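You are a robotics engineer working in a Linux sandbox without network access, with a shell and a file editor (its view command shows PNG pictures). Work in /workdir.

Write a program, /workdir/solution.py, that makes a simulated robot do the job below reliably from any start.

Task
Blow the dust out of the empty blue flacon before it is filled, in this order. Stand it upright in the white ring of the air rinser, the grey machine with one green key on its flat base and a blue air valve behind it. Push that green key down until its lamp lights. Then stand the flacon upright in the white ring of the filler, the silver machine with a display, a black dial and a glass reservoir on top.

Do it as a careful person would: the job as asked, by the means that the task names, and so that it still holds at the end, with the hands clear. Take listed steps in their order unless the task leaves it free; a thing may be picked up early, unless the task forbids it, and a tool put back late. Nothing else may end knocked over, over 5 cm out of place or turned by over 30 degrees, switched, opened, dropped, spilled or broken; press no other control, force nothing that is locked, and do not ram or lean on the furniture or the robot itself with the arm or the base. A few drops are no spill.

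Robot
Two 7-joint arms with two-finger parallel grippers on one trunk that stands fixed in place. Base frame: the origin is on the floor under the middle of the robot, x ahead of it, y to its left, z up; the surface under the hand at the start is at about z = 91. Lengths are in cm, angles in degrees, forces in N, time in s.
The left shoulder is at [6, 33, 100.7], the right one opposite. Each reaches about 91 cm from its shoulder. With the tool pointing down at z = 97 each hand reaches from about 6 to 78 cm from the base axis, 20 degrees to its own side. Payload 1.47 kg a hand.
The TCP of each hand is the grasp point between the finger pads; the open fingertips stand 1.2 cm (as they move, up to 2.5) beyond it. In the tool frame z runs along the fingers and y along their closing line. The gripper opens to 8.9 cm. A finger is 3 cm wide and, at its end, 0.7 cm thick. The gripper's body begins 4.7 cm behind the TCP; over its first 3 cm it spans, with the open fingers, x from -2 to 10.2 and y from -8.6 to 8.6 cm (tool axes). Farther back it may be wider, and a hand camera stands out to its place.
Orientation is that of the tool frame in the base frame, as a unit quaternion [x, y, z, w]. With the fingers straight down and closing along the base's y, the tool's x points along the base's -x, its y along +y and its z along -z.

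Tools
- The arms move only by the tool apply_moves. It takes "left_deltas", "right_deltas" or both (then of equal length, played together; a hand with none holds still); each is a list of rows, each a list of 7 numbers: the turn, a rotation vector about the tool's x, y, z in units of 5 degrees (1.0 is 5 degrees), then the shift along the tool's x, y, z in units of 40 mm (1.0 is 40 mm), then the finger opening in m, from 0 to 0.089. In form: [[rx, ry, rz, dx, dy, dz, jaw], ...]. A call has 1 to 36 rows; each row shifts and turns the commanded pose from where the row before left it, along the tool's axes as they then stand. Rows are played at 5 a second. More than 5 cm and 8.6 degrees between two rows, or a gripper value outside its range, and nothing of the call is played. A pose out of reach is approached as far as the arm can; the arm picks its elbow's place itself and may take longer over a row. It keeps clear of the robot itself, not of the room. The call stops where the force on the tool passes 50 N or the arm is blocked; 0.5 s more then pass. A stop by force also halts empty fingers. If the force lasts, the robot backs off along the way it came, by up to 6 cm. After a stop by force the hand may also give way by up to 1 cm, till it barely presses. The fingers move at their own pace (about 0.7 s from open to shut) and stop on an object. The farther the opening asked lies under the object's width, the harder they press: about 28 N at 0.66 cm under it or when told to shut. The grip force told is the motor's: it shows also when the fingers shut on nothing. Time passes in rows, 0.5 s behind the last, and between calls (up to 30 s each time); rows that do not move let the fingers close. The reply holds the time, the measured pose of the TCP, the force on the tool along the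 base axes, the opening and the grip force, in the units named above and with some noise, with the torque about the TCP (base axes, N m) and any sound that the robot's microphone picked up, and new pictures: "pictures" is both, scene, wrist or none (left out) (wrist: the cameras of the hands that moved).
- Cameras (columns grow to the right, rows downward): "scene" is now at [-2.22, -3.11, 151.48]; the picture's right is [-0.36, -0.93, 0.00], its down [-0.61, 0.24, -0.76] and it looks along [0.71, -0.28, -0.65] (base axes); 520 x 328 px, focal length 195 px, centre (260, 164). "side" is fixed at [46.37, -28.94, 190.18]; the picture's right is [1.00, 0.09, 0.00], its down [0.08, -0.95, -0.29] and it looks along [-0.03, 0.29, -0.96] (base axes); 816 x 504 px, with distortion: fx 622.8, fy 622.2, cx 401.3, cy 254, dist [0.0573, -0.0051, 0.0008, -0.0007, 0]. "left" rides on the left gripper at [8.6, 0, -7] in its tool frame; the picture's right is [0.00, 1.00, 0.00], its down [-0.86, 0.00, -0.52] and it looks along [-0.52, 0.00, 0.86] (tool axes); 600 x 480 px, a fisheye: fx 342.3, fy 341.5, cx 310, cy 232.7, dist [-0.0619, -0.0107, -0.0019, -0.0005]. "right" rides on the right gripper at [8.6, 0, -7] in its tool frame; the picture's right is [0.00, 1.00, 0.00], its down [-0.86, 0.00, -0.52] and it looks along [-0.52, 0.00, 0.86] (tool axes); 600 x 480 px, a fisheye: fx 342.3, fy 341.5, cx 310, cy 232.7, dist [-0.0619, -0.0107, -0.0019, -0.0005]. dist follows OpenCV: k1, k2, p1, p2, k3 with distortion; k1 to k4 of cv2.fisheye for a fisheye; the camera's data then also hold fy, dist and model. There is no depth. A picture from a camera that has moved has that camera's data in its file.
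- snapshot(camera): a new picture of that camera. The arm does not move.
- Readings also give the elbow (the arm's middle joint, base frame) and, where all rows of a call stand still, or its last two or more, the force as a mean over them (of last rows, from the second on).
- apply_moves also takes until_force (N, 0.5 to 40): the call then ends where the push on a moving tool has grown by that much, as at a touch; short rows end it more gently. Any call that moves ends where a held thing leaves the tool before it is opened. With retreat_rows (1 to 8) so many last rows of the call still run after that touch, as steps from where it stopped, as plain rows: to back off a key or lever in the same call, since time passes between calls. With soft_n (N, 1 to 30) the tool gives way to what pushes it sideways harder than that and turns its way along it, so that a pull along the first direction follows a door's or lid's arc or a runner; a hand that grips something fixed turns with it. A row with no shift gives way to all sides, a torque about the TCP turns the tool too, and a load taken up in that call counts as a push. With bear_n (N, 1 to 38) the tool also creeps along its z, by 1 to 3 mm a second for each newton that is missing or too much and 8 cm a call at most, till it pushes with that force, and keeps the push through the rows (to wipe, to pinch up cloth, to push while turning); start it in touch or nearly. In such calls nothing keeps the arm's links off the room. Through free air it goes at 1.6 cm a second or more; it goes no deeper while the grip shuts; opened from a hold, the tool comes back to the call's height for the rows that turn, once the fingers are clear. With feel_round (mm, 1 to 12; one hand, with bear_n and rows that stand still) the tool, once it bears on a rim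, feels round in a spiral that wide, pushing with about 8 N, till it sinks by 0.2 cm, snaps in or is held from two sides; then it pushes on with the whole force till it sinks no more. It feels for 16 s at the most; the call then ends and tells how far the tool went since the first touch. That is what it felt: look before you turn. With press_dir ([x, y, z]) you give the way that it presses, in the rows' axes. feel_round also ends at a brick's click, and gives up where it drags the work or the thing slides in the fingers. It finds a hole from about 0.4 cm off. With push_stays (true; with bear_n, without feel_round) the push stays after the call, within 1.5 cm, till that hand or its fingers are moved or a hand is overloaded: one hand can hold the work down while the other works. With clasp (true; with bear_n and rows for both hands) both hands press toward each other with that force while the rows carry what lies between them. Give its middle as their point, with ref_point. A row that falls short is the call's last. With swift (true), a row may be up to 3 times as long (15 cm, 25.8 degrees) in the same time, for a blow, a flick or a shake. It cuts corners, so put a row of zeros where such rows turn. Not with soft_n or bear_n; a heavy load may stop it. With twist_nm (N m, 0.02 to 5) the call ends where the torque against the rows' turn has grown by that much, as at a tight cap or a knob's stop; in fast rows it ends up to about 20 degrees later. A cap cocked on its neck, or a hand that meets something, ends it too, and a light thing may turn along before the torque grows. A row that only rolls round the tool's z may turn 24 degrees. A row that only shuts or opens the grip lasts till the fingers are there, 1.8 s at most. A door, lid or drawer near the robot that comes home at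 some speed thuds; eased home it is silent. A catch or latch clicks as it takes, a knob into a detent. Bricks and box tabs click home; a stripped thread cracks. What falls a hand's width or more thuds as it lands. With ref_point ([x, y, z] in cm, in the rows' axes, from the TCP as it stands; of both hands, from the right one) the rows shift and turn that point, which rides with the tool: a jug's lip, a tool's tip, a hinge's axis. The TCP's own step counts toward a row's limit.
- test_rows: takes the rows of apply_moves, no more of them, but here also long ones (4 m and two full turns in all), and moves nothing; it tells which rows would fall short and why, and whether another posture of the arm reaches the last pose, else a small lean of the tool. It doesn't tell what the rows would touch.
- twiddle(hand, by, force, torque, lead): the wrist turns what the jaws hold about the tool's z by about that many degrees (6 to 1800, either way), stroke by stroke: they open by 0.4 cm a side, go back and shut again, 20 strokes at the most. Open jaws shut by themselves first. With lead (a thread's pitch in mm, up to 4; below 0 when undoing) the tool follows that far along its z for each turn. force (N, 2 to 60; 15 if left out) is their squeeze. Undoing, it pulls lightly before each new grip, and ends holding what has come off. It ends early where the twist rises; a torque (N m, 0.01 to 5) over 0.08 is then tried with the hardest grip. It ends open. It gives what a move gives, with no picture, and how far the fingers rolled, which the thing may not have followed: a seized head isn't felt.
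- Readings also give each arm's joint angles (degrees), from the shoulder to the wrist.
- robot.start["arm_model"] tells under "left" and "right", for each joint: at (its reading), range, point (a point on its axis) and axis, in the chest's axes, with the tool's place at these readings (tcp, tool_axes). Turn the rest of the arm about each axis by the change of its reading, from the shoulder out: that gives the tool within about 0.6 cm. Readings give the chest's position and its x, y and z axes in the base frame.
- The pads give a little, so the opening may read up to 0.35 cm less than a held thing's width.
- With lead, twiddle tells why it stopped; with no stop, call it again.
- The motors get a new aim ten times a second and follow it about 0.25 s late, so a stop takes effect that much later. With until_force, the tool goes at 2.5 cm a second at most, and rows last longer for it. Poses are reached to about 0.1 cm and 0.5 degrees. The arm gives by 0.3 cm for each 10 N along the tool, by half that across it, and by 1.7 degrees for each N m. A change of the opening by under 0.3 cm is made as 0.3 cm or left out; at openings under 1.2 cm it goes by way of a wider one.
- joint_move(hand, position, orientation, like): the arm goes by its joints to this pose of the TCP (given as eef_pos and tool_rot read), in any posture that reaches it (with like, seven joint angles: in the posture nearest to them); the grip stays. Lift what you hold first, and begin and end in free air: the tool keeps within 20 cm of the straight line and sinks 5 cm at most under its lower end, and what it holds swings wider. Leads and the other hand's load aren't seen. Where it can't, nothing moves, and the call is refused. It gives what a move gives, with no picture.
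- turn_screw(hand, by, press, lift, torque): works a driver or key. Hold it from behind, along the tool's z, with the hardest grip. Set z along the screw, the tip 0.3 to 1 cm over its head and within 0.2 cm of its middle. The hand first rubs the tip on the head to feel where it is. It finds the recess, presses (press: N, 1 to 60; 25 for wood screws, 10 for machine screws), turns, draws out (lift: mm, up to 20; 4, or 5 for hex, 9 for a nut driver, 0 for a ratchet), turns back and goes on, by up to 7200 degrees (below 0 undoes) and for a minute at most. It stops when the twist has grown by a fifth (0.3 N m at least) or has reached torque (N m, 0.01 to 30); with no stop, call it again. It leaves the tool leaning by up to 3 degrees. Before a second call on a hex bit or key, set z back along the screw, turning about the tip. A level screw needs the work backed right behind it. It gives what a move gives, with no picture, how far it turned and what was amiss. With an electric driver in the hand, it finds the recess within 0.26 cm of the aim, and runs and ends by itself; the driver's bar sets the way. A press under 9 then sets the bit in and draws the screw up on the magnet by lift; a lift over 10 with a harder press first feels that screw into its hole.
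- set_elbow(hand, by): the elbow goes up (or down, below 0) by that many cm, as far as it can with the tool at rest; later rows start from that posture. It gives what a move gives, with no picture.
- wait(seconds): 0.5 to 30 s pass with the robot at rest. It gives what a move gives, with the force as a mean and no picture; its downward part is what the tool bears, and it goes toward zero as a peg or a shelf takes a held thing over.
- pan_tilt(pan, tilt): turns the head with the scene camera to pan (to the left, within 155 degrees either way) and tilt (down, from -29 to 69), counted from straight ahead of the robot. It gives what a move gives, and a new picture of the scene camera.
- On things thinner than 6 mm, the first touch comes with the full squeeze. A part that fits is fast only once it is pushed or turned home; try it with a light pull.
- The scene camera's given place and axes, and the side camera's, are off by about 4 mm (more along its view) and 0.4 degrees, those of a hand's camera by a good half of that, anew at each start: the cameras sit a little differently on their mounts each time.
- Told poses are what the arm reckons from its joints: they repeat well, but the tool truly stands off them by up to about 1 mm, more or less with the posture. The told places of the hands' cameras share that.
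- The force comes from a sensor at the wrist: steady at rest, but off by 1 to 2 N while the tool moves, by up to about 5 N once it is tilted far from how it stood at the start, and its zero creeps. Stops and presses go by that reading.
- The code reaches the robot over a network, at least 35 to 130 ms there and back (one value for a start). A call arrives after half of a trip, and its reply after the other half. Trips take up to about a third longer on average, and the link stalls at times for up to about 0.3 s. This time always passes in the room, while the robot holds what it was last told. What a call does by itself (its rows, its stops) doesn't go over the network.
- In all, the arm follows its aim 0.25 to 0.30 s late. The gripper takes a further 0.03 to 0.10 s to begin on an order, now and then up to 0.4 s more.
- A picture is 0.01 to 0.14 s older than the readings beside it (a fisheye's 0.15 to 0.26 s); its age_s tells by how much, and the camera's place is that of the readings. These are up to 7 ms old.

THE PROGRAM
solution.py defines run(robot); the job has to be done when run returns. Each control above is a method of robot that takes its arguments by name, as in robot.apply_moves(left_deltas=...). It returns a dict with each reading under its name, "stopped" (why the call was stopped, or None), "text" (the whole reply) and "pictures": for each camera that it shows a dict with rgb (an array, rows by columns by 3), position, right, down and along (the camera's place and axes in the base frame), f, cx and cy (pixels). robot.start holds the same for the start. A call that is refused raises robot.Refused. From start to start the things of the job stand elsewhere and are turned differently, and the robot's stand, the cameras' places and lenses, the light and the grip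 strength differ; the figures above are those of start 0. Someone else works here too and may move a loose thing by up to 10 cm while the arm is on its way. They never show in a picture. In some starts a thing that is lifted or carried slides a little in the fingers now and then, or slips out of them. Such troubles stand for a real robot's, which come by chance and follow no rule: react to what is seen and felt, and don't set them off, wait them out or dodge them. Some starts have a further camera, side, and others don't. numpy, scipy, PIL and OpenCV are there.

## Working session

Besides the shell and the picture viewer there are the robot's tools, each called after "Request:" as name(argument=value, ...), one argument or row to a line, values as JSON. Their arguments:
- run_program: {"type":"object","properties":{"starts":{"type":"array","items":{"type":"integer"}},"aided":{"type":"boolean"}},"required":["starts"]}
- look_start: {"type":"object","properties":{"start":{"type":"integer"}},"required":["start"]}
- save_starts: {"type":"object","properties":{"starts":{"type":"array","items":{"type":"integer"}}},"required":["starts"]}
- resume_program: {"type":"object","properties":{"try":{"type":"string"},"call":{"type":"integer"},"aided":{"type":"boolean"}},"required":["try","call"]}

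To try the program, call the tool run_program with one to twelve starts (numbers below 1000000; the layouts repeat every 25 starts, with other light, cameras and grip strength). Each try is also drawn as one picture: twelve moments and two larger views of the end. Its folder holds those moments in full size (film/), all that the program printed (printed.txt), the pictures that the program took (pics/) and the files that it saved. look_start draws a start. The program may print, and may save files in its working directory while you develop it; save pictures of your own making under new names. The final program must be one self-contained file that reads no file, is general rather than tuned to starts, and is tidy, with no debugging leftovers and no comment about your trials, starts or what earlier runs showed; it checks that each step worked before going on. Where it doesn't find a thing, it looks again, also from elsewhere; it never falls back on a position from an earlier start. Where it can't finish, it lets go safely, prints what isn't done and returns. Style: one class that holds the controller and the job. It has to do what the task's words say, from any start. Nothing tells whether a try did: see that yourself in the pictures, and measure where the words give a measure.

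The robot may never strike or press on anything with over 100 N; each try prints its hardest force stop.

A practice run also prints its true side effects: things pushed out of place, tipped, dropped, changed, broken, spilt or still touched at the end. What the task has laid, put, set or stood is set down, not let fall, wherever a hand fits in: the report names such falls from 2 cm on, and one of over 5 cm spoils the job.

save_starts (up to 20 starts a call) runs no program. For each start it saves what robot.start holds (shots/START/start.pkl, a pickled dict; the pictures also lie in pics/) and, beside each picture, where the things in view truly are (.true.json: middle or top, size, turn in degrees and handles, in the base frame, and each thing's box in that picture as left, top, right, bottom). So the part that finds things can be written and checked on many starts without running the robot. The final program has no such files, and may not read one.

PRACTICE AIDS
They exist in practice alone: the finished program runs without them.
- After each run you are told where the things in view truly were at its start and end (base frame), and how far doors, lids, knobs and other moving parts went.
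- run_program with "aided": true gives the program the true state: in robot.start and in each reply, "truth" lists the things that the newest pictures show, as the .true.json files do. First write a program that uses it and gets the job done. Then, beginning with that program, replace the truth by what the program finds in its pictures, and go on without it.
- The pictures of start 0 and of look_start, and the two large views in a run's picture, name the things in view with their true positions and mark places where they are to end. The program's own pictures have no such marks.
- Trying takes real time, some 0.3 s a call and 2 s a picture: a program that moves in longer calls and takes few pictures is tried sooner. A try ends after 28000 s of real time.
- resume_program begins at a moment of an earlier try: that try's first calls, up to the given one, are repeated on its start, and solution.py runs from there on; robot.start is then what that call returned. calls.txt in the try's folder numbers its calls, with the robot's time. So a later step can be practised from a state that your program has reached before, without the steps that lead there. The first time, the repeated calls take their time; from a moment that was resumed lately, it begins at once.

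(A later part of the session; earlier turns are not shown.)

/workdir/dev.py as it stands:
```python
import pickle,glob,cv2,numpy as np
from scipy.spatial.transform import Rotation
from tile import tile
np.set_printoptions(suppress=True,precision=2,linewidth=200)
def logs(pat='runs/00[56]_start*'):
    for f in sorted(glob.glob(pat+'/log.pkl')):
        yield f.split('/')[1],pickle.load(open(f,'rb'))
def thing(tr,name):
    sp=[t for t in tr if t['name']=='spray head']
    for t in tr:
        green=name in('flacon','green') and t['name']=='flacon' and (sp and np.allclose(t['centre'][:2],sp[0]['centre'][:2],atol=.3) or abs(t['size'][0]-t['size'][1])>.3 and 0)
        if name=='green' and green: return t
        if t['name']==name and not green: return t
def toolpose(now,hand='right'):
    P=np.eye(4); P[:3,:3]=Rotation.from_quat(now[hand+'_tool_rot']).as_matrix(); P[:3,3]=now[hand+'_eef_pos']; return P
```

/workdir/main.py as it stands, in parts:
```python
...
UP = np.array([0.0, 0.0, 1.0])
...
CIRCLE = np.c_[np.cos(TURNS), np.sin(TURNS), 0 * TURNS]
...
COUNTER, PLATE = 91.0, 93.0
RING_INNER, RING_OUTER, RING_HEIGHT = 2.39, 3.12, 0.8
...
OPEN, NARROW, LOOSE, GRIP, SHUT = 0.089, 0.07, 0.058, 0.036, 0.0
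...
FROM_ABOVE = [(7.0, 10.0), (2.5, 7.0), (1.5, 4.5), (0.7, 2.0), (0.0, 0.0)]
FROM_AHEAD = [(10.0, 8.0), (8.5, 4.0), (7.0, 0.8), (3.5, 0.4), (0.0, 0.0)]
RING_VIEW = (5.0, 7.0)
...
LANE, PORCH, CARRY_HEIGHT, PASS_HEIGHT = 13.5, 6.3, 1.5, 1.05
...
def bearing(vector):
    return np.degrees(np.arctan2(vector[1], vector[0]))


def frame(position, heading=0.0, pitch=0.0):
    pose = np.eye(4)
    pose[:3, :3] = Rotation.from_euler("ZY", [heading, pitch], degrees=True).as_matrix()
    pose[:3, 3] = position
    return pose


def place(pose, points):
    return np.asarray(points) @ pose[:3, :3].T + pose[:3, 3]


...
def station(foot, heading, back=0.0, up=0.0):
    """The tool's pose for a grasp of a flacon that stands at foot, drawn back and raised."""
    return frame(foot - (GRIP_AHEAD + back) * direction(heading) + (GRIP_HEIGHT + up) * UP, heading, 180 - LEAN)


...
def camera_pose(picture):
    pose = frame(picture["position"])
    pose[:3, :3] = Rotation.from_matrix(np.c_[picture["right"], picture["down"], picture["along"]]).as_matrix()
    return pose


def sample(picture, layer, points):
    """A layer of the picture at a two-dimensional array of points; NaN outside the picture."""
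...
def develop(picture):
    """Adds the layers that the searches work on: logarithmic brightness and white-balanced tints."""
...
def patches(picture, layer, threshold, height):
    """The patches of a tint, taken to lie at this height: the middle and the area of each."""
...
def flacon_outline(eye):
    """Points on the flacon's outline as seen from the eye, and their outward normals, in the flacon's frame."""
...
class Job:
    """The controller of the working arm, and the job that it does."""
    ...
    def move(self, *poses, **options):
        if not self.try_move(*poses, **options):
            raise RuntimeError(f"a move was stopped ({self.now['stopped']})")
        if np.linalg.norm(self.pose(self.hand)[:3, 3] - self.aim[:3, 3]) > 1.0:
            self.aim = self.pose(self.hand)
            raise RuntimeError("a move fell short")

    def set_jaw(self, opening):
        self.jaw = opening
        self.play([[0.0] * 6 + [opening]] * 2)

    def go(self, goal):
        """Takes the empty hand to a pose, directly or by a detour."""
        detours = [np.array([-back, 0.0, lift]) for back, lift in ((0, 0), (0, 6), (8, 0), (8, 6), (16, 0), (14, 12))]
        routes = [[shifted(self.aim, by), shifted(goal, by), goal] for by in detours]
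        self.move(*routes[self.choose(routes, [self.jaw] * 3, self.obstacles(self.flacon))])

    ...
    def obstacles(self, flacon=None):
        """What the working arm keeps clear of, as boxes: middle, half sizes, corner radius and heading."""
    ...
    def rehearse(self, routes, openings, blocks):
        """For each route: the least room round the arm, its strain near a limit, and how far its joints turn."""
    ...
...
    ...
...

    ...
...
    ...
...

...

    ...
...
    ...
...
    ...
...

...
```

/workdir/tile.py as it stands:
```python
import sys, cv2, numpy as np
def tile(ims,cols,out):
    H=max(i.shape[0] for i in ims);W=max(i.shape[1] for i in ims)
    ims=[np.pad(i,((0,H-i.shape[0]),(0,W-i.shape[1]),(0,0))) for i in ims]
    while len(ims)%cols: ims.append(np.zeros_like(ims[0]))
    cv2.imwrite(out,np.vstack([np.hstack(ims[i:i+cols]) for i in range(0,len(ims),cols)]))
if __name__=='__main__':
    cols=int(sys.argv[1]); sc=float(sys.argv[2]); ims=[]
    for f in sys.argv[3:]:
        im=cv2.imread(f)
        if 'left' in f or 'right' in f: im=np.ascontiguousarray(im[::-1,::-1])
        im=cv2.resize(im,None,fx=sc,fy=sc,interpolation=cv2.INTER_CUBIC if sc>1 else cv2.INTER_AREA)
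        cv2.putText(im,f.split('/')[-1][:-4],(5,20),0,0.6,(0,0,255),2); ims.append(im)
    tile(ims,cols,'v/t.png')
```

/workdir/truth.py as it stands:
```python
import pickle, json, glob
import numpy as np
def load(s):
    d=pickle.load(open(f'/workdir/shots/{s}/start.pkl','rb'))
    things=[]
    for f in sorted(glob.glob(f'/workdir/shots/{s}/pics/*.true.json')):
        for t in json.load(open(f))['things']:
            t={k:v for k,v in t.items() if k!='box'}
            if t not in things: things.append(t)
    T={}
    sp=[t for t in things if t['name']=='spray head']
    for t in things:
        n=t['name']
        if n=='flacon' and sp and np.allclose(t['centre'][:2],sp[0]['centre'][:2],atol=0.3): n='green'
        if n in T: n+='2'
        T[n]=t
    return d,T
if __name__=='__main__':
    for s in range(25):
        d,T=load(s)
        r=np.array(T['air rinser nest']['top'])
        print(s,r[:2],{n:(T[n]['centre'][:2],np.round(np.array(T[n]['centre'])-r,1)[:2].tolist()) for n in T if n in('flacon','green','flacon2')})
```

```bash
    # Seeing

    def look(self, camera=None):
        camera = camera or self.hand
        return develop(self.robot.snapshot(camera=camera)["pictures"][camera])

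    def level(self, point):
        """The height of the surface under a point."""
        for name, machine in self.machines.items():
            x, y, _ = place(np.linalg.inv(machine), point)
            x0, x1, y0, y1 = SHAPES[name][0][:4]
            if x0 - 1 < x < x1 + 1 and y0 - 1 < y < y1 + 1:
                return PLATE
        return COUNTER

    def ring_near(self, point, reach):
        """The floor of a ring within reach of the point, or None."""
        seats = (machine[:3, 3] for machine in self.machines.values())
        return next((seat for seat in seats if np.linalg.norm((seat - point)[:2]) < reach), None)

    def fit_flacon(self, picture, guesses, leeway):
        """The flacon's pose near one of the guesses, or None."""
        best, best_score = None, 0.42
        for guess in guesses:
            seat = self.ring_near(guess[:3, 3], 2.0)
            rim = -np.inf if seat is None else seat[2] + RING_HEIGHT + 0.05
            pose, score = fit_outline(picture, flacon_outline, flacon_edges, guess, (*leeway, 0), rim)
            core = place(pose, 1.2 * CIRCLE[::6] + np.linspace(1.5, 5.5, 5)[:, None, None] * UP)
            if score > best_score and np.mean(sample(picture, "blue", core) > 0.12) > 0.6:
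                best, best_score = pose, score
        return best

    def spot_flacon(self, picture):
        """The flacon's pose, standing or lying anywhere in the picture, or None."""
        guesses = []
        for level in (COUNTER, PLATE):
            for height, attitudes in ((3.5, [(0, 0)]), (2.2, [(heading, 90) for heading in range(0, 360, 20)])):
                for middle, area in patches(picture, "blue", 0.17, level + height):
                    if 5 < area < 50 and self.level(middle) == level:
                        guesses += [frame(middle, *attitude) @ frame(-3.5 * UP) for attitude in attitudes]

        def contrast(guess):
            points, normals = flacon_outline(place(np.linalg.inv(guess), picture["position"]))
            inside, outside = sample(picture, "blue", place(guess, [points - 0.6 * normals, points + 0.5 * normals]))
            return np.mean(np.nan_to_num(inside - outside))

        guesses.sort(key=contrast, reverse=True)
        standing = [guess for guess in guesses if guess[2, 2] > 0.5]
        lying = [guess for guess in guesses if guess[2, 2] < 0.5]
        return self.fit_flacon(picture, standing[:3] + lying[:3], (0.7, 0.7, 0.5, 0.08, 0.08))

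    def note_machines(self, picture):
        for seat in find_rings(picture):
            for name in SHAPES:
                if name not in self.machines and self.ring_near(seat, 15.0) is None:
                    machine = find_machine(picture, name, seat)
                    if machine is not None:
                        self.machines[name] = machine

    def note_bystanders(self, picture):
        for middle, area in patches(picture, "green", 0.12, COUNTER + 5.5):
            if 2 < area < 30 and self.level(middle) == COUNTER:
                foot = middle - 5.5 * UP
                self.bystanders = [other for other in self.bystanders if np.linalg.norm(other - foot) > 4] + [foot]

    def survey(self):
        """Looks from one place after another until both machines and the flacon are found."""
        self.flacon = None
        for lookout in LOOKOUTS:
            self.go(self.post(*lookout))
            for camera in (self.hand, "scene"):
                picture = self.look(camera)
                if len(self.machines) < 2:
                    self.note_machines(picture)
                if len(self.machines) == 2:
                    self.note_bystanders(picture)
                    self.flacon = self.spot_flacon(picture)
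                    if self.flacon is not None:
                        return
        raise RuntimeError("the flacon is not in sight" if len(self.machines) == 2 else "a machine is not in sight")

    def measure_ring(self, name, heading):
        self.go(station(self.machines[name][:3, 3], heading, *RING_VIEW))
        picture = self.look()
        pose = self.machines[name]
        for doubt in (0.6, 0.3):
            pose, score = fit_outline(picture, ring_outline, ring_edges, pose, (doubt, doubt, doubt, 0, 0, 0.06))
        if score < 0.4 or abs(pose[2, 3] - PLATE) > 1.2:
            del self.machines[name]
            raise RuntimeError(f"the {name}'s ring is not where it was seen")
        machine = find_machine(picture, name, pose[:3, 3]) if name == "rinser" else None
        self.machines[name] = frame(pose[:3, 3], bearing(pose[:3, 0])) if machine is None else machine
        self.ring_headings[name] = heading

    def measure_standing(self, doubt):
        """Measures the flacon anew where it was last seen; gives the place of its foot for a grasp."""
        guess = frame(self.flacon[:3, 3], self.heading())
        self.flacon = self.fit_flacon(self.look(), [guess], (doubt, doubt, 0.4, 0.03, 0.03))
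        if self.flacon is None:
            raise RuntimeError("the flacon is not where it was")
        middle = place(self.flacon, 4 * UP)
        return np.r_[middle[:2], self.level(middle)]

    def stands_in(self, name):
        """Whether a new picture shows the flacon upright on the floor of the ring."""
        seat = self.machines[name][:3, 3]
        self.flacon = self.fit_flacon(self.look(), [frame(seat, self.heading())], (0.4, 0.4, 0.4, 0.05, 0.03))
        if self.flacon is None:
            return False
        off = place(self.flacon, 4 * UP) - seat - 4 * UP
        return np.linalg.norm(off[:2]) < 0.9 and off[2] < 0.35 and self.flacon[2, 2] > np.cos(np.radians(6))

    def measure_hold(self):
        """Measures how the flacon sits in the fingers; looks that agree are averaged."""
        if self.now[self.hand + "_opening"] < 100 * GRIP + 0.2:
            raise RuntimeError("the flacon has left the fingers")
        picture = self.look()
        camera = camera_pose(picture)
        expected = camera @ self.holds[-1]
        guesses = [expected @ frame(-slide * UP) for slide in (0.0, 0.7, 1.4, 2.1)]
        pose = self.fit_flacon(picture, guesses, (0.35, 0.15, 0.35, 0.005, 0.05))
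        if pose is None:
            raise RuntimeError("the flacon is not seen in the fingers")
        forward, _, upward = np.abs(place(np.linalg.inv(expected), pose[:3, 3]))
        self.holds = (self.holds if upward < 0.12 and forward < 0.3 else []) + [np.linalg.inv(camera) @ pose]
        self.flacon = camera @ np.mean(self.holds, 0)

    def pitch(self):
        """How far the flacon leans away from the hand."""
        return np.degrees(np.arcsin(self.flacon[:3, 2] @ direction(self.heading())))

    def check_hold(self):
        self.measure_hold()
        if self.aim[2, 3] - self.flacon[2, 3] > GRIP_HEIGHT + 1.3 or abs(self.pitch()) > 7:
            raise RuntimeError("the flacon has slid in the fingers")

    # Handling the flacon

    def waypoints(self, foot, name):
        """The flat places that the flacon passes over from foot to the ring, at the height of the plate."""
        machine = self.machines[name]
        x, y, _ = place(np.linalg.inv(machine), foot)
        return place(machine, [(x, y, 0), (min(x, -LANE), y, 0), (-LANE, 0, 0), (-PORCH, 0, 0), (0, 0, 0)])

    def plan(self, foot, name, with_ring_view):
        """The way up to the flacon, the opening and heading for the grasp, and the heading at the ring."""
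        way, opening = (FROM_ABOVE, OPEN) if self.ring_near(foot, 4.0) is None else (FROM_AHEAD, NARROW)
        start, lane, front, _, seat = self.waypoints(foot, name)
        facing = bearing(self.machines[name][:3, 0])
        at_ring = [self.ring_headings[name]] if name in self.ring_headings else facing + np.arange(-30, 31, 10)
        options = [(pick, put) for pick in range(-90, 91, 10) for put in at_ring]

        def route(pick, put):
            lead = [(station(seat, put, *RING_VIEW), OPEN), (station(foot + lane - start, pick, *way[0]), OPEN)]
            reach = [(station(foot, pick, *stop), opening) for stop in way]
            carry = [(station(spot, heading, 0, CARRY_HEIGHT), 0.044)
                     for spot, heading in ((start, pick), (lane, pick), (front, put))]
            leave = [(station(seat, put, *stop), LOOSE) for stop in ((0, PASS_HEIGHT), (0, 0), (9, 0.5))]
            return zip(*(lead if with_ring_view else []), *reach, *carry, *leave)

        routes, openings = zip(*(route(*option) for option in options))
        return (way, opening, *options[self.choose(routes, openings[0], self.obstacles())])

    def pick_up(self, name):
        """Comes up to the flacon in short steps, making sure at each that it is still there, and grips it."""
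        foot = np.r_[self.flacon[:2, 3], self.level(self.flacon[:3, 3])]
        way, _, pick, put = self.plan(foot, name, name not in self.ring_headings)
        if name not in self.ring_headings:
            self.measure_ring(name, put)
        self.go(station(foot, pick, *way[0]))
        foot = self.measure_standing(0.8)
        way, self.jaw, pick, _ = self.plan(foot, name, False)
        self.move(station(foot, pick, *way[0]))
        for stop in way[1:]:
            foot = self.measure_standing(0.4)
            self.move(station(foot, pick, *stop), step=1.0, until_force=8)
        if np.linalg.norm(self.measure_standing(0.4) - foot) > 0.8:
            raise RuntimeError("the flacon is not between the fingers")
        self.set_jaw(GRIP)
        self.holds, self.refuge = [np.linalg.inv(camera_pose(self.look())) @ self.flacon], foot
        self.measure_hold()

    def bring(self, foot, heading, **options):
        """Moves the held flacon's foot to a place and rights the flacon; False if the move was stopped."""
        turn = frame(foot, heading, -np.clip(self.pitch(), -8, 4)) @ np.linalg.inv(frame(self.flacon[:3, 3], self.heading()))
        self.flacon = turn @ self.flacon
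        return self.try_move(turn @ self.aim, **options)

    def lower(self, level):
        """Lowers the held flacon until it bears on something, at most a little past this level."""
        self.try_move(shifted(self.aim, (level - 0.4 - self.flacon[2, 3]) * UP), step=0.15, until_force=4)

    def carry(self, name):
        """Carries the flacon low to just before the ring, checking the hold on the way."""
        pick, put = self.heading(), self.ring_headings[name]
        start, lane, front, porch, _ = self.waypoints(self.flacon[:3, 3], name)
        for spot, heading, height, step in ((start, pick, CARRY_HEIGHT, 0.7), (lane, pick, CARRY_HEIGHT, 1.3),
                                            (front, put, CARRY_HEIGHT, 1.5), (porch, put, PASS_HEIGHT, 1.0)):
            if np.linalg.norm(spot + height * UP - self.flacon[:3, 3]) > 0.7:
                if not self.bring(spot + height * UP, heading, step=step):
                    raise RuntimeError(f"the carry was stopped ({self.now['stopped']})")
                self.refuge = np.r_[spot[:2], self.level(spot)]
                self.check_hold()

    def seat(self, name):
        """Passes the flacon over the rim and lowers it; where it bears on the rim, tries a little aside."""
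        seat, heading = self.machines[name][:3, 3], self.ring_headings[name]
        for nudge in (0.0, 0.3, -0.3, 0.6, -0.6, 0.0):
            over = seat + nudge * direction(heading) + PASS_HEIGHT * UP
            for _ in range(3):
                self.bring(over, heading, step=0.5, until_force=5)
                self.check_hold()
                if np.linalg.norm(self.flacon[:3, 3] - over) < 0.2:
                    break
            self.lower(seat[2])
            self.measure_hold()
            if self.flacon[2, 3] < seat[2] + RING_HEIGHT / 2:
                return
            self.bring(over, heading, step=0.3)
        raise RuntimeError(f"the flacon does not go into the {name}'s ring")

    def let_go(self):
        self.holds = []
        self.set_jaw(LOOSE)
        self.move(shifted(self.aim, 0.5 * UP - 9 * direction(self.heading())), step=1.5)

    def get_clear(self):
        """After a setback: sets down what is held and takes the open hand up and away."""
        if self.holds and self.now[self.hand + "_opening"] >= 100 * GRIP + 0.2:
            if np.linalg.norm((self.refuge - self.flacon[:3, 3])[:2]) > 1.0:
                self.bring(np.r_[self.refuge[:2], max(self.flacon[2, 3], PLATE + PASS_HEIGHT)], self.heading(), step=0.7)
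            self.bring(self.flacon[:3, 3], self.heading(), step=0.7)
            self.lower(self.refuge[2])
        self.holds, self.flacon = [], None
        self.set_jaw(OPEN if self.ring_near(self.aim[:3, 3], 6.0) is None else NARROW)
        rise = max(PLATE + GRIP_HEIGHT + 9 - self.aim[2, 3], 0) * UP
        backs = [-back * direction(self.heading()) for back in (0, 5, 10)]
        routes = [[shifted(self.aim, back + 0.05 * rise), shifted(self.aim, back + rise)] for back in backs]
        room, _, _ = self.rehearse(routes, [self.jaw] * 2, self.obstacles())
        self.try_move(*routes[np.argmax(np.minimum(room, 0.6))], step=1.5)
        self.jaw = OPEN

    # The job

    def stand_in(self, name):
        if self.flacon is None:
            self.survey()
        if self.flacon[2, 2] < 0.7:
            raise RuntimeError("the flacon is lying")
        if name in self.ring_headings and np.linalg.norm((self.flacon - self.machines[name])[:2, 3]) < 3:
            self.go(station(self.machines[name][:3, 3], self.ring_headings[name], *FROM_AHEAD[0]))
            if self.stands_in(name):
                return
            if self.flacon is None:
                raise RuntimeError("the flacon is not where it was")
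        self.pick_up(name)
        self.carry(name)
        self.seat(name)
        self.let_go()
        if not self.stands_in(name):
            raise RuntimeError(f"the flacon does not stand in the {name}'s ring")
        self.jaw = OPEN
        self.move(station(self.machines[name][:3, 3], self.heading(), *FROM_AHEAD[0]))

    def blow(self):
        """Pushes the rinser's key with the shut fingers, from where the camera sees the flacon and the lamp."""
        rinser = self.machines["rinser"]
        key = np.r_[place(rinser, KEYS["rinser"])[:2], PLATE + RING_HEIGHT]
        lamp = place(rinser, LAMP + np.linspace(0, 1.2, 9)[:, None, None] * CIRCLE)

        def on_key(heading, up, back=0.0):
            return frame(key + up * UP - back * direction(heading), heading, 142) @ frame([-1.5, 0, -2.5])

        headings = bearing(rinser[:3, 0]) + np.arange(10, 61, 10)
        self.set_jaw(SHUT)
        routes = [[on_key(heading, 5, 3), on_key(heading, 1)] for heading in headings]
        heading = headings[self.choose(routes, [SHUT] * 2, self.obstacles(self.flacon))]
        self.go(on_key(heading, 5, 3))
        self.move(on_key(heading, 0.8), step=1.5)
        if not self.stands_in("rinser"):
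            raise RuntimeError("the flacon is no longer in the rinser's ring")
        dark = np.nanmax(sample(self.look(), "light", lamp))
        for depth in (0.8, 1.2):
            self.try_move(on_key(heading, -depth), step=0.15, until_force=7)
            self.now = self.robot.wait(seconds=1.0)
            self.blown = np.nanmax(sample(self.look(), "light", lamp)) > dark + 0.4
            if self.blown:
                break
        self.move(on_key(heading, 0.8), on_key(heading, 5, 3), step=1.5)
        self.move(shifted(self.aim, 5 * UP - 3 * direction(heading)))
        self.set_jaw(OPEN)
        if not self.blown:
            raise RuntimeError("the rinser's lamp did not light")

    def run(self):
        hand = "right"
        for _ in range(ATTEMPTS):
            try:
                if hand != self.hand:
                    self.use(hand)
                if not self.blown:
                    self.stand_in("rinser")
                    self.blow()
                self.stand_in("filler")
                if not self.stands_in("filler"):
                    raise RuntimeError("the flacon is no longer in the filler's ring")
                self.go(self.post(*LOOKOUTS[0]))
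                print("Done: the flacon is blown out and stands in the filler's ring.")
                return
            except (RuntimeError, LookupError, self.robot.Refused) as setback:
                print(f"Setback: {setback}.")
                self.get_clear()
                if isinstance(setback, LookupError):
                    hand = next(other for other in SIDES if other != hand)
        print("Not done: the flacon does not stand in the filler's ring" + ("." if self.blown else " and is not blown out."))


def run(robot):
    Job(robot).run()
E
cat > t8.py <<'E'
from dev import *
import main,time
from main import *
from truth import load
class Fake: pass
def job(s=0):
    r=Fake(); r.start=load(s)[0]; j=Job(r); j.hand='right'; return j
if __name__=='__main__':
  for run,L in logs():
    T={}
    for l in L:
        for t in l[4]: T.setdefault(t['name'],t)
    for k in (0,1):
        j=job(); t=time.time(); p=develop(L[k][2]); j.note_machines(p); t1=time.time()-t
        s=run+' '+L[k][1]
        for n,tn in(('rinser','air rinser nest'),('filler','filler nest')):
            s+=' | '+(f"{(j.machines[n][:3,3]-T[tn]['top'])[:2]} {bearing(j.machines[n][:3,0]):.1f}" if n in j.machines else 'none')
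        for n,tn in(('rinser','air rinser nest'),('filler','filler nest')): j.machines[n]=frame(T[tn]['top'])
        j.note_bystanders(p); t=time.time(); f=j.spot_flacon(p); tf=thing(L[0][4],'flacon')
        s+=f" | {None if f is None else (f[:3,3]-tf['centre']+3.9*UP,f[2,2].round(2))} by {[(b-T['spray head']['centre'])[:2] for b in j.bystanders]} {t1:.1f} {time.time()-t:.1f}"
        print(s.replace('array',''))
E
python t8.py
```

```text
005_start0 right | [-0.03  0.07] -0.2 | [-0.24  0.15] -0.4 | (([ 0.24,  0.03, -0.33]), np.float64(1.0)) by [([-0.34,  1.37])] 0.2 0.2
005_start0 scene | none | [-0.29  0.66] 0.5 | (([-0.56,  0.51,  0.01]), np.float64(1.0)) by [] 0.1 0.1
006_start1 right | [0.02 0.26] -0.2 | [0.07 0.23] 0.1 | (([-0.25,  0.2 ,  0.07]), np.float64(1.0)) by [] 0.1 0.1
006_start1 scene | [-0.86 -0.53] -1.3 | [-0.96 -0.21] 0.5 | (([-0.79, -0.31, -0.01]), np.float64(1.0)) by [] 0.1 0.2
006_start2 right | [0.61 0.88] -0.6 | [0.28 0.28] -0.2 | (([0.07, 0.4 , 0.03]), np.float64(1.0)) by [([-0.92,  1.22])] 0.2 0.1
006_start2 scene | [0.85 0.51] -2.0 | none | (([0.65, 0.23, 0.02]), np.float64(1.0)) by [([-0.3 ,  0.33])] 0.2 0.2Traceback (most recent call last):
  File "/workdir/t8.py", line 20, in <module>
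    s+=f" | {None if f is None else (f[:3,3]-tf['centre']+3.9*UP,f[2,2].round(2))} by {[(b-T['spray head']['centre'])[:2] for b in j.bystanders]} {t1:.1f} {time.time()-t:.1f}"
                                                                                           ~^^^^^^^^^^^^^^
KeyError: 'spray head'
```

```bash
cd /workdir && cat > t8.py <<'E'
from dev import *
import main,time,sys
from main import *
from truth import load
class Fake: pass
def job(s=0):
    r=Fake(); r.start=load(s)[0]; j=Job(r); j.hand='right'; return j
def line(p,T,tf):
    j=job(); p=develop(p); j.note_machines(p); s=''
    f1=lambda v:' '.join('%.1f'%x for x in v)
    for n,tn in(('rinser','air rinser nest'),('filler','filler nest')):
        s+=' | '+(f"{f1((j.machines[n][:3,3]-T[tn]['top'])[:2])} {bearing(j.machines[n][:3,0]):.1f}" if n in j.machines else 'none')
    for n,tn in(('rinser','air rinser nest'),('filler','filler nest')): j.machines[n]=frame(T[tn]['top'])
    j.note_bystanders(p); f=j.spot_flacon(p)
    g=np.array(T['green']['centre']) if 'green' in T else np.zeros(3)
    return s+f" | {None if f is None else f1([*(f[:3,3]-tf['centre']+3.9*UP),f[2,2]])} by {[f1((b-g)[:2]) for b in j.bystanders]}"
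if __name__=='__main__':
  for run,L in logs():
    T=load(int(run.split('start')[1])%25)[1]
    print(run[-1],line(L[0][2],T,thing(L[0][4],'flacon')))
  for s in range(25):
    d,T=load(s); print(s,'scene',line(d['pictures']['scene'],T,T['flacon']))
E
python t8.py
```

```text
0  | -0.0 0.1 -0.2 | -0.2 0.2 -0.4 | 0.2 0.0 -0.3 1.0 by ['37.7 -44.6']
1  | 0.0 0.3 -0.2 | 0.1 0.2 0.1 | -0.2 0.2 0.1 1.0 by []
2  | 0.6 0.9 -0.6 | 0.3 0.3 -0.2 | 0.1 0.4 0.0 1.0 by ['63.5 -47.8']
3  | -0.3 -0.3 -0.4 | -0.6 -0.0 -0.1 | 0.1 -0.0 -0.9 1.0 by ['42.2 -61.2']
4  | -0.4 0.3 -0.2 | -0.5 0.2 0.1 | -0.5 0.2 0.0 1.0 by ['-0.8 1.0']
5  | -0.8 -0.5 -0.8 | -0.9 0.1 -0.5 | -0.3 -0.2 -0.1 1.0 by ['56.6 -46.3']
6  | 0.2 0.4 -0.1 | 0.4 -0.2 0.4 | -2.3 -0.7 2.4 0.4 by ['42.8 -52.5']
7  | 0.4 -0.0 -0.7 | 0.6 -0.7 0.7 | -0.0 -0.3 0.1 1.0 by []
8  | -0.3 0.3 0.2 | -0.0 -0.0 0.5 | -0.2 -0.0 -0.0 1.0 by ['43.0 -62.4']
0 scene  | none | -0.3 0.6 1.1 | -0.5 0.5 -0.0 1.0 by []
1 scene  | -0.9 -0.5 -1.4 | -0.9 -0.3 -0.1 | -1.0 -0.3 -0.0 1.0 by []
2 scene  | 0.8 0.5 -1.5 | none | 0.7 0.2 0.0 1.0 by ['64.1 -48.6']
3 scene  | 0.4 -0.1 -0.9 | 0.5 -0.3 0.9 | 0.3 -0.4 -0.1 1.0 by []
4 scene  | -0.1 -0.6 -0.4 | -0.0 -0.5 0.6 | 0.0 -0.3 -0.3 1.0 by ['-1.7 -0.5']
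5 scene  | 0.9 -0.4 -0.7 | 1.2 -1.0 0.7 | 0.7 -0.5 0.1 1.0 by ['58.2 -48.4']
6 scene  | 0.2 0.2 -0.6 | 0.0 0.2 0.7 | -2.0 0.1 2.2 0.1 by ['42.3 -52.3']
7 scene  | 0.7 -0.0 -1.3 | 1.0 -0.1 1.2 | -1.6 0.2 2.5 -0.0 by []
8 scene  | none | 1.1 -0.4 1.1 | -1.4 0.4 2.4 -0.1 by ['42.9 -63.8']
9 scene  | 0.7 0.7 -0.4 | 1.1 0.3 0.9 | 0.2 0.5 -0.0 1.0 by ['45.9 -53.4']
10 scene  | -0.2 0.0 -1.2 | -1.0 0.2 -0.9 | -0.5 0.2 -0.0 1.0 by []
11 scene  | 1.2 0.3 -1.2 | 1.0 -0.4 0.3 | 0.6 0.1 -0.0 1.0 by ['58.2 -53.7']
12 scene  | -0.3 0.2 0.1 | 0.2 -0.0 0.6 | 0.1 -0.2 -0.1 1.0 by ['32.8 -70.9']
13 scene  | -0.5 0.0 0.1 | 0.5 0.0 1.0 | -1.3 0.9 2.3 -0.1 by ['42.9 -60.9']
14 scene  | -0.7 0.7 1.1 | none | -0.3 0.4 -0.1 1.0 by ['-0.4 0.3']
15 scene  | none | 0.6 -0.4 0.7 | 0.3 -0.4 0.0 1.0 by ['37.9 -63.3']
16 scene  | 0.5 -0.9 -1.1 | none | 0.4 -0.7 -0.0 1.0 by []
17 scene  | -0.0 0.6 -1.0 | 0.2 0.5 1.2 | -0.1 0.5 0.1 1.0 by ['-0.3 1.2']
18 scene  | -0.8 -0.6 -1.0 | -0.7 0.0 0.4 | -0.4 -0.3 0.0 1.0 by []
19 scene  | -0.1 0.7 1.1 | 0.4 0.8 1.1 | 0.7 0.7 -0.1 1.0 by ['52.4 -47.1']
20 scene  | none | -0.3 0.3 -0.6 | -0.1 0.4 -0.0 1.0 by ['36.6 -59.4']
21 scene  | 0.3 0.3 -0.6 | 0.0 -0.0 -0.2 | 0.1 0.0 -0.0 1.0 by ['43.2 -58.1']
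22 scene  | 0.3 0.4 -1.4 | 0.8 0.0 1.1 | 0.3 0.1 -0.0 1.0 by ['48.1 -48.1']
23 scene  | 0.3 0.2 -1.9 | none | 0.2 0.2 0.0 1.0 by ['57.9 -58.2']
24 scene  | 0.5 -0.6 -2.5 | none | -1.7 -0.6 2.2 0.1 by ['58.4 -53.9']
```

```bash
cd /workdir && python - <<'E'
s=open('main.py').read()
def rep(a,b,n=1):
    global s
    assert s.count(a)==n,(a,s.count(a)); s=s.replace(a,b)
def cut(a,b,new):
    global s
    i=s.index(a); j=s.index(b,i); s=s[:i]+new+s[j:]
cut('    def fit_flacon','    def note_machines','''    def fit_flacon(self, picture, guesses):
        """The flacon's pose near one of the guesses, each a pose and its leeway, or None."""
        best, best_score = None, 0.42
        for guess, leeway in guesses:
            seat = self.ring_near(guess[:3, 3], 2.0)
            rim = -np.inf if seat is None else seat[2] + RING_HEIGHT + 0.05
            pose, score = fit_outline(picture, flacon_outline, flacon_edges, guess, (*leeway, 0), rim)
            core = place(pose, 1.2 * CIRCLE[::6] + np.linspace(1.5, 5.5, 5)[:, None, None] * UP)
            if score > best_score and np.mean(sample(picture, "blue", core) > 0.12) > 0.6:
                best, best_score = pose, score
        return best

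    def spot_flacon(self, picture):
        """The flacon's pose, standing or lying anywhere in the picture, or None."""
        def likeliest(height, attitudes):
            guesses = [frame(middle, *attitude) @ frame(-3.5 * UP) for level in (COUNTER, PLATE)
                       for middle, area in patches(picture, "blue", 0.17, level + height)
                       if 5 < area < 50 and self.level(middle) == level for attitude in attitudes]
            return sorted(guesses, key=contrast, reverse=True)[:3]

        def contrast(guess):
            points, normals = flacon_outline(place(np.linalg.inv(guess), picture["position"]))
            inside, outside = sample(picture, "blue", place(guess, [points - 0.6 * normals, points + 0.5 * normals]))
            return np.mean(np.nan_to_num(inside - outside))

        standing = likeliest(3.5, [(0, 0)]) + [frame(machine[:3, 3]) for machine in self.machines.values()]
        lying = likeliest(2.2, [(heading, 90) for heading in range(0, 360, 20)])
        return self.fit_flacon(picture, [(guess, (0.7, 0.7, 0.35, 0.06, 0.06)) for guess in standing]
                               + [(guess, (0.3, 0.7, 0.7, 0.15, 0.03)) for guess in lying])

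''')
cut('    def measure_standing','    def stands_in','''    def foot(self):
        """The place on the surface under the flacon's middle."""
        middle = place(self.flacon, 4 * UP)
        return np.r_[middle[:2], self.level(middle)]

    def measure_standing(self):
        """Measures the flacon anew where it was last seen."""
        guess = frame(self.flacon[:3, 3], self.heading())
        self.flacon = self.fit_flacon(self.look(), [(guess, (0.5, 0.4, 0.3, 0.03, 0.03))])
        if self.flacon is None:
            raise RuntimeError("the flacon is not where it was")

''')
rep("[frame(seat, self.heading())], (0.4, 0.4, 0.4, 0.05, 0.03))","[(frame(seat, self.heading()), (0.4, 0.4, 0.4, 0.03, 0.05))])")
rep('''        guesses = [expected @ frame(-slide * UP) for slide in (0.0, 0.7, 1.4, 2.1)]
        pose = self.fit_flacon(picture, guesses, (0.35, 0.15, 0.35, 0.005, 0.05))
''','''        pose = self.fit_flacon(picture, [(expected @ frame(-slide * UP), (0.35, 0.15, 0.35, 0.005, 0.05))
                                         for slide in (0.0, 0.7, 1.4, 2.1)])
''')
cut('    def plan(','    def bring','''    def plan(self, name):
        """The way up to the flacon, the opening and heading for the grasp, and the heading at the ring."""
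        foot, measured = self.foot(), name in self.ring_headings
        way, opening = (FROM_ABOVE, OPEN) if self.ring_near(foot, 4.0) is None else (FROM_AHEAD, NARROW)
        start, lane, front, _, seat = self.waypoints(foot, name)
        facing = bearing(self.machines[name][:3, 0])
        at_ring = [self.ring_headings[name]] if measured else facing + np.arange(-30, 31, 10)
        options = [(pick, put) for pick in range(-90, 91, 10) for put in at_ring]

        def route(pick, put):
            view = [] if measured else [(station(seat, put, *RING_VIEW), OPEN)]
            lead = (station(foot + lane - start, pick, *way[0]), OPEN)
            reach = [(station(foot, pick, *stop), opening) for stop in way]
            carry = [(station(spot, heading, 0, CARRY_HEIGHT), 0.044)
                     for spot, heading in ((start, pick), (lane, pick), (front, put))]
            leave = [(station(seat, put, *stop), LOOSE) for stop in ((0, PASS_HEIGHT), (0, 0), (9, 0.5))]
            return zip(*view, lead, *reach, *carry, *leave)

        routes, openings = zip(*(route(*option) for option in options))
        return (way, opening, *options[self.choose(routes, openings[0], self.obstacles())])

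    def close_in(self, name):
        """Hovers before the flacon till it stands where it is expected; gives the rest of the way and the opening."""
        for _ in range(4):
            foot = self.foot()
            way, opening, pick, _ = self.plan(name)
            self.go(station(foot, pick, *way[0]))
            self.flacon = self.spot_flacon(self.look())
            if self.flacon is None:
                break
            if self.flacon[2, 2] < 0.7:
                raise RuntimeError("the flacon is lying")
            if np.linalg.norm(self.foot() - foot) < 1.5:
                return way[1:], opening
        raise RuntimeError("the flacon is not where it was")

    def grasp(self, way, opening):
        """Comes up to the flacon in short steps, making sure after each that it is still there, and grips it."""
        self.jaw = opening
        for stop in way:
            foot = self.foot()
            self.move(station(foot, self.heading(), *stop), step=1.0, until_force=8)
            self.measure_standing()
        if np.linalg.norm(self.foot() - foot) > 0.8:
            raise RuntimeError("the flacon is not between the fingers")
        self.set_jaw(GRIP)
        self.holds, self.refuge = [np.linalg.inv(camera_pose(self.look())) @ self.flacon], foot
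        self.measure_hold()

''')
cut('''        if self.flacon[2, 2] < 0.7:
            raise RuntimeError("the flacon is lying")
        if name in''','        self.carry(name)','''        if name not in self.ring_headings:
            self.measure_ring(name, self.plan(name)[-1])
        approach = self.close_in(name)
        if np.linalg.norm(self.foot() - self.machines[name][:3, 3]) < 1.5:
            if self.stands_in(name):
                return
            if self.flacon is None:
                raise RuntimeError("the flacon is not where it was")
        self.grasp(*approach)
''')
open('main.py','w').write(s)
E
cat > wrap.py <<'E'


# ---- development logging ----
import pickle, sys, time, traceback
np.set_printoptions(suppress=True, precision=2, linewidth=200)
LOG = []
_fit = fit_outline
SCORES = []
def fit_outline(*a, **k):
    r = _fit(*a, **k); SCORES.append(r[1]); return r
def true_flacon(tr):
    for t in tr or []:
        if t['name'] == 'flacon' and abs(max(t['size']) - 7.8) < .15 and not any(u['name'] == 'spray head' and np.allclose(t['centre'][:2], u['centre'][:2], atol=.3) for u in tr): return t
class Dev(Job):
    truth = None
    def look(self, camera=None):
        camera = camera or self.hand
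        r = self.robot.snapshot(camera=camera); self.truth = r.get('truth'); SCORES.clear()
        tag = sys._getframe(1).f_code.co_name
        p = dict(r['pictures'][camera]); p['rgb'] = cv2.imencode('.png', p['rgb'])[1]
        LOG.append((tag, camera, p, {k: v for k, v in self.now.items() if k not in ('pictures', 'truth', 'text', 'arm_model')}, self.truth))
        return develop(r['pictures'][camera])
    def play(self, rows, **o):
        ok = Job.play(self, rows, **o)
        heard = [l for l in self.now['text'].split('\n') if 'heard' in l]
        if not ok or heard: print('   stop', str(self.now['stopped'])[:60], self.now[self.hand + '_ft_force'], heard)
        return ok
    def fit_flacon(self, picture, guesses):
        SCORES.clear(); r = Job.fit_flacon(self, picture, guesses); t = true_flacon(self.truth)
        R = frame([0, 0, 0], self.heading())[:3, :3]
        s = '%3d %5.1f %-16s q%.2f op%.2f' % (len(LOG) - 1, self.now['time_s'], LOG[-1][0], max(SCORES, default=0), self.now[self.hand + '_opening'])
        if r is not None: s += ' at %s rel %s ax %s' % (r[:3, 3], (r[:3, 3] - self.pose(self.hand)[:3, 3]) @ R, np.degrees(r[:3, 2] @ R)[:2].round(1))
        else: s += ' None'
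        if t: s += ' err %s tilt %s' % ((place(r, 3.9 * UP) - t['centre']) @ R if r is not None else t['centre'], t['tilt'])
        print(s); return r
    def measure_ring(self, name, heading):
        try: Job.measure_ring(self, name, heading)
        finally:
            m = self.machines.get(name); t = [t for t in self.truth or [] if t['name'].endswith(name + ' nest')]
            print('ring', name, self.hand, round(heading), 'q%.2f' % SCORES[-1], m is not None and (m[:3, 3], round(bearing(m[:3, 0]), 1)), t and m is not None and (m[:3, 3] - t[0]['top']) @ frame([0, 0, 0], heading)[:3, :3])
    def choose(self, routes, openings, blocks):
        who = sys._getframe(1).f_code.co_name; keep = []
        def reh(*a): keep.append(Job.rehearse(self, *a)); return keep[-1]
        self.rehearse = reh
        try: k = Job.choose(self, routes, openings, blocks)
        except LookupError: print('   no way', who, keep[0][0].max()); raise
        finally: del self.rehearse
        room, strain, travel = (v[k] for v in keep[0])
        if who != 'go' or k or room < .8 or strain > .7: print('   %s #%d/%d room %.1f strain %.1f travel %.1f' % (who, k, len(routes), room, strain, travel))
        return k
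def run(robot):
    keep = sys.stdout; sys.stdout = open('out.txt', 'w', buffering=1); LOG.clear()
    job = Dev(robot)
    try: job.run()
    except Exception: traceback.print_exc(file=sys.stdout)
    finally:
        pickle.dump(LOG, open('log2.pkl', 'wb')); sys.stdout.close(); sys.stdout = keep
        print(*[l.strip()[:110] for l in open('out.txt') if l.startswith(('Setback', 'Done', 'Not done', 'Traceback'))], 'time', job.now['time_s'], sep='\n')
E
cat main.py wrap.py > solution.py && python -c "import solution" && python t8.py | head -9
```

```text
0  | -0.0 0.1 -0.2 | -0.2 0.2 -0.4 | 0.2 0.0 -0.3 1.0 by ['37.7 -44.6']
1  | 0.0 0.3 -0.2 | 0.1 0.2 0.1 | -0.2 0.2 0.1 1.0 by []
2  | 0.6 0.9 -0.6 | 0.3 0.3 -0.2 | 0.0 0.4 0.0 1.0 by ['63.5 -47.8']
3  | -0.3 -0.3 -0.4 | -0.6 -0.0 -0.1 | 0.0 0.0 -0.7 1.0 by ['42.2 -61.2']
4  | -0.4 0.3 -0.2 | -0.5 0.2 0.1 | -0.5 0.2 0.0 1.0 by ['-0.8 1.0']
5  | -0.8 -0.5 -0.8 | -0.9 0.1 -0.5 | -0.3 -0.2 -0.1 1.0 by ['56.6 -46.3']
6  | 0.2 0.4 -0.1 | 0.4 -0.2 0.4 | -0.2 0.0 0.2 1.0 by ['42.8 -52.5']
7  | 0.4 -0.0 -0.7 | 0.6 -0.7 0.7 | -0.1 -0.3 0.2 1.0 by []
8  | -0.3 0.3 0.2 | -0.0 -0.0 0.5 | -0.2 -0.1 -0.1 1.0 by ['43.0 -62.4']
```

Request:
run_program(
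  starts=[0],
  aided=true,
)

```text
start 0: the program ran to its end; ended at 113 s after 77 calls; force stops 0; side effects: none; picture: runs/007_start0/film.png
truly, at the start (base frame, cm): flacon middle [35.4, -1.8, 94.9], turned -24.0 degrees; air rinser nest top [57.0, 18.0, 93.0], turned -90.0 degrees; blow key of the air rinser middle [51.5, 11.4, 93.4], slid to -0.0 (shut 0.0, open 0.3); filler nest top [57.0, -23.0, 93.0], turned -90.0 degrees; polishing cloth middle [37.7, 34.2, 91.1], its own corners [[46.0, 25.4, 91.1], [46.6, 42.1, 91.2], [29.9, 42.8, 91.1], [29.3, 26.1, 91.2]], 100% lying open; air valve of the air rinser middle [70.8, 18.0, 113.5], turned to 90.0 degrees (shut 0.0, open 90.0); dose dial of the flacon filler middle [52.9, -32.8, 97.2], turned to 0.0 degrees (shut 0.0, open 120.0)
truly, at the end (base frame, cm): flacon middle [57.1, -22.8, 96.9], turned -24.0 degrees; air rinser nest top [57.0, 18.0, 93.0], turned -90.0 degrees; blow key of the air rinser middle [51.5, 11.4, 93.4], slid to -0.0 (shut 0.0, open 0.3); filler nest top [57.0, -23.0, 93.0], turned -90.0 degrees; polishing cloth middle [37.7, 34.2, 91.1], its own corners [[46.0, 25.4, 91.1], [46.6, 42.1, 91.2], [29.9, 42.8, 91.1], [29.3, 26.1, 91.2]], 100% lying open; dose dial of the flacon filler middle [52.9, -32.8, 97.2], turned to 0.0 degrees (shut 0.0, open 120.0); power switch of the flacon filler middle [56.6, -41.0, 105.9], turned to -0.0 degrees (shut 0.0, open 50.0); spray head middle [38.0, -46.0, 99.4], turned 90.0 degrees; fill key of the flacon filler middle [53.6, -40.5, 95.8], slid to -0.0 (shut 0.0, open 0.3)
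truly, parts that move: blow key of the air rinser slides from 0 (shut) to 3 (open) mm: -0 at the start, -0 to 2.6 on the way, -0 at the end; air valve of the air rinser turns from 0 (shut) to 90 (open) degrees: 90 at the start, 90 to 90 on the way, 90 at the end; dose dial of the flacon filler turns from 0 (shut) to 120 (open) degrees: 0 at the start, 0 to 0 on the way, 0 at the end; power switch of the flacon filler turns from 0 (shut) to 50 (open) degrees: -0 at the start, -0 to -0 on the way, -0 at the end; fill key of the flacon filler slides from 0 (shut) to 3 (open) mm: -0 at the start, -0 to -0 on the way, -0 at the end; top left bottling bench drawer slides from 0 (shut) to 475 (open) mm: 0 at the start, 0 to 0 on the way, 0 at the end; second left bottling bench drawer slides from 0 (shut) to 475 (open) mm: 0 at the start, 0 to 0 on the way, 0 at the end
Done: the flacon is blown out and stands in the filler's ring.
time
113.1
```

```bash
cd /workdir && cat runs/007_start0/out.txt
```

```text
  0   6.6 survey           q0.63 op8.88 at [35.58 -1.8  90.77] rel [  0.88   8.25 -31.2 ] ax [-1.1  0.3] err [ 0.11  0.04 -0.23] tilt 0
   plan #45/133 room 1.1 strain 0.0 travel 5.2
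ring rinser right 0 q0.59 (array([57.05, 17.91, 93.02]), np.float64(-2.8)) [ 0.05 -0.09  0.02]
   plan #6/19 room 1.1 strain 0.0 travel 3.4
  2  14.6 close_in         q0.70 op8.88 at [35.59 -2.   90.76] rel [  8.39  -0.19 -15.2 ] ax [-4.4  0.2] err [-0.04 -0.06 -0.25] tilt 0
  3  17.9 measure_standing q0.74 op8.88 at [35.38 -1.88 90.87] rel [  3.78  -0.06 -12.12] ax [ 0.6 -0.2] err [ 0.07 -0.09 -0.13] tilt 0
  4  20.1 measure_standing q0.72 op8.88 at [35.4  -1.92 90.85] rel [ 2.63  0.02 -9.6 ] ax [0.1 0. ] err [ 0.07 -0.11 -0.15] tilt 0
  5  22.2 measure_standing q0.70 op8.88 at [35.46 -1.99 90.8 ] rel [ 1.96 -0.09 -7.19] ax [-0.6 -0.1] err [ 0.1  -0.14 -0.2 ] tilt 0
  6  24.2 measure_standing q0.66 op8.88 at [35.44 -1.97 90.79] rel [ 1.18 -0.07 -5.18] ax [ 0.2 -0.1] err [ 0.13 -0.14 -0.21] tilt 0
  8  25.9 measure_hold     q0.68 op4.36 at [35.41 -2.02 90.79] rel [ 1.2  -0.13 -5.2 ] ax [ 0.4 -0.2] err [ 0.15 -0.19 -0.21] tilt 0
  9  28.4 measure_hold     q0.70 op4.36 at [35.48 -2.06 94.51] rel [ 1.34 -0.09 -5.18] ax [-1.4 -0.4] err [ 0.19 -0.16 -0.19] tilt 0
 10  32.5 measure_hold     q0.72 op4.36 at [43.51 18.55 94.52] rel [ 1.11 -0.14 -5.22] ax [ 1.3 -0.1] err [ 0.1  -0.16 -0.18] tilt 0
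 11  35.3 measure_hold     q0.69 op4.36 at [50.72 18.25 94.06] rel [ 1.11 -0.1  -5.18] ax [ 1.3 -0.5] err [ 0.11 -0.18 -0.14] tilt 0
 12  39.0 measure_hold     q0.70 op4.36 at [56.98 17.87 94.04] rel [ 1.12 -0.09 -5.2 ] ax [ 1.6 -0.7] err [ 0.09 -0.18 -0.16] tilt 0
   stop stopped in row 11 (right hand): the force on the tool change [0.6, 0.3, 0.7] []
 13  42.2 measure_hold     q0.67 op4.36 at [56.96 17.9  92.91] rel [ 1.08 -0.09 -5.15] ax [ 2.1 -0.6] err [ 0.1  -0.14 -0.09] tilt 0
 14  45.9 stands_in        q0.71 op5.81 at [56.53 17.93 92.74] rel [ 9.55 -0.01 -5.77] ax [ 1.4 -0.6] err [-0.38 -0.12 -0.26] tilt 0
   blow #0/6 room 1.2 strain 0.0 travel 0.9
 15  52.6 stands_in        q0.64 op0.00 at [56.86 17.78 92.83] rel [ 6.67  5.46 -4.61] ax [0.4 0.1] err [-0.14 -0.2  -0.17] tilt 0
   stop stopped in row 12 (right hand): the force on the tool change [0.6, 0.2, 2.0] ['heard: click']
   plan #71/133 room 1.1 strain 0.9 travel 7.0
ring filler right -20 q0.60 (array([ 57.02, -23.06,  92.96]), np.float64(-0.3)) [ 0.04 -0.05 -0.04]
   plan #10/19 room 1.1 strain 0.9 travel 5.8
 19  70.6 close_in         q0.65 op8.88 at [57.5  17.93 92.84] rel [ 11.89   0.   -13.15] ax [-3.   0.4] err [ 0.28 -0.13 -0.17] tilt 0
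 20  73.6 measure_standing q0.68 op7.00 at [57.2  17.82 92.78] rel [ 9.57 -0.03 -9.14] ax [-0.2  1.9] err [ 0.15 -0.08 -0.22] tilt 0
 21  76.1 measure_standing q0.65 op7.00 at [57.52 18.11 92.99] rel [ 8.55  0.11 -5.76] ax [ 0.9 -1.8] err [ 0.59 -0.1  -0.01] tilt 0
 22  78.8 measure_standing q0.63 op7.00 at [57.66 18.07 92.91] rel [ 4.74  0.06 -5.45] ax [-1.6 -0.1] err [ 0.55 -0.05 -0.09] tilt 0
 23  81.3 measure_standing q0.69 op7.00 at [57.09 17.86 92.89] rel [ 0.68 -0.08 -5.12] ax [0.  0.1] err [ 0.07 -0.14 -0.11] tilt 0
 25  83.3 measure_hold     q0.66 op4.36 at [57.01 17.79 92.83] rel [ 0.59 -0.13 -5.19] ax [0.4 0.3] err [ 0.02 -0.09 -0.17] tilt 0
 26  85.1 measure_hold     q0.67 op4.36 at [57.14 17.78 94.4 ] rel [ 0.8  -0.19 -5.16] ax [-0.4  0.6] err [ 0.1 -0.1 -0.1] tilt 0
 27  88.5 measure_hold     q0.65 op4.36 at [43.81 17.86 94.47] rel [ 0.8  -0.19 -5.15] ax [-0.4  0.5] err [ 0.16 -0.14 -0.13] tilt 0
 28  95.2 measure_hold     q0.61 op4.36 at [ 43.72 -23.08  94.42] rel [ 0.84 -0.17 -5.13] ax [-1.3  0.2] err [ 0.17 -0.08 -0.18] tilt 1
 29  98.0 measure_hold     q0.70 op4.36 at [ 50.72 -23.05  93.93] rel [ 0.78 -0.19 -5.17] ax [-0.6  0.4] err [ 0.16 -0.16 -0.17] tilt 1
 30 101.8 measure_hold     q0.72 op4.36 at [ 57.05 -22.96  94.11] rel [ 0.65 -0.17 -5.14] ax [1.  0.2] err [ 0.08 -0.15 -0.19] tilt 1
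   stop stopped in row 12 (right hand): the force on the tool change [0.5, 0.3, 0.2] []
 31 105.1 measure_hold     q0.71 op4.36 at [ 57.   -22.94  92.86] rel [ 0.58 -0.15 -5.15] ax [1.8 0.2] err [ 0.08 -0.15 -0.14] tilt 1
 32 109.0 stands_in        q0.63 op5.81 at [ 57.52 -23.03  92.91] rel [10.09 -0.11 -5.53] ax [ 0.4 -1.2] err [ 0.5  -0.15 -0.1 ] tilt 0
 33 110.4 stands_in        q0.59 op8.88 at [ 57.23 -22.96  92.69] rel [ 11.36   0.23 -13.27] ax [-1.1 -0.4] err [ 0.1  -0.13 -0.31] tilt 0
Done: the flacon is blown out and stands in the filler's ring.
```

```bash
cd /workdir && python - <<'E'
s=open('main.py').read()
a='''        """The place on the surface under the flacon's middle."""
        middle = place(self.flacon, 4 * UP)
        return np.r_[middle[:2], self.level(middle)]
'''
b='''        """The place on the surface under the flacon's middle; in a ring, the ring's middle."""
        middle = place(self.flacon, 4 * UP)
        seat = self.ring_near(middle, 0.9)
        return np.r_[(middle if seat is None else seat)[:2], self.level(middle)]
'''
assert a in s; open('main.py','w').write(s.replace(a,b))
E
cat main.py wrap.py > solution.py
```

```text
(no output)
```

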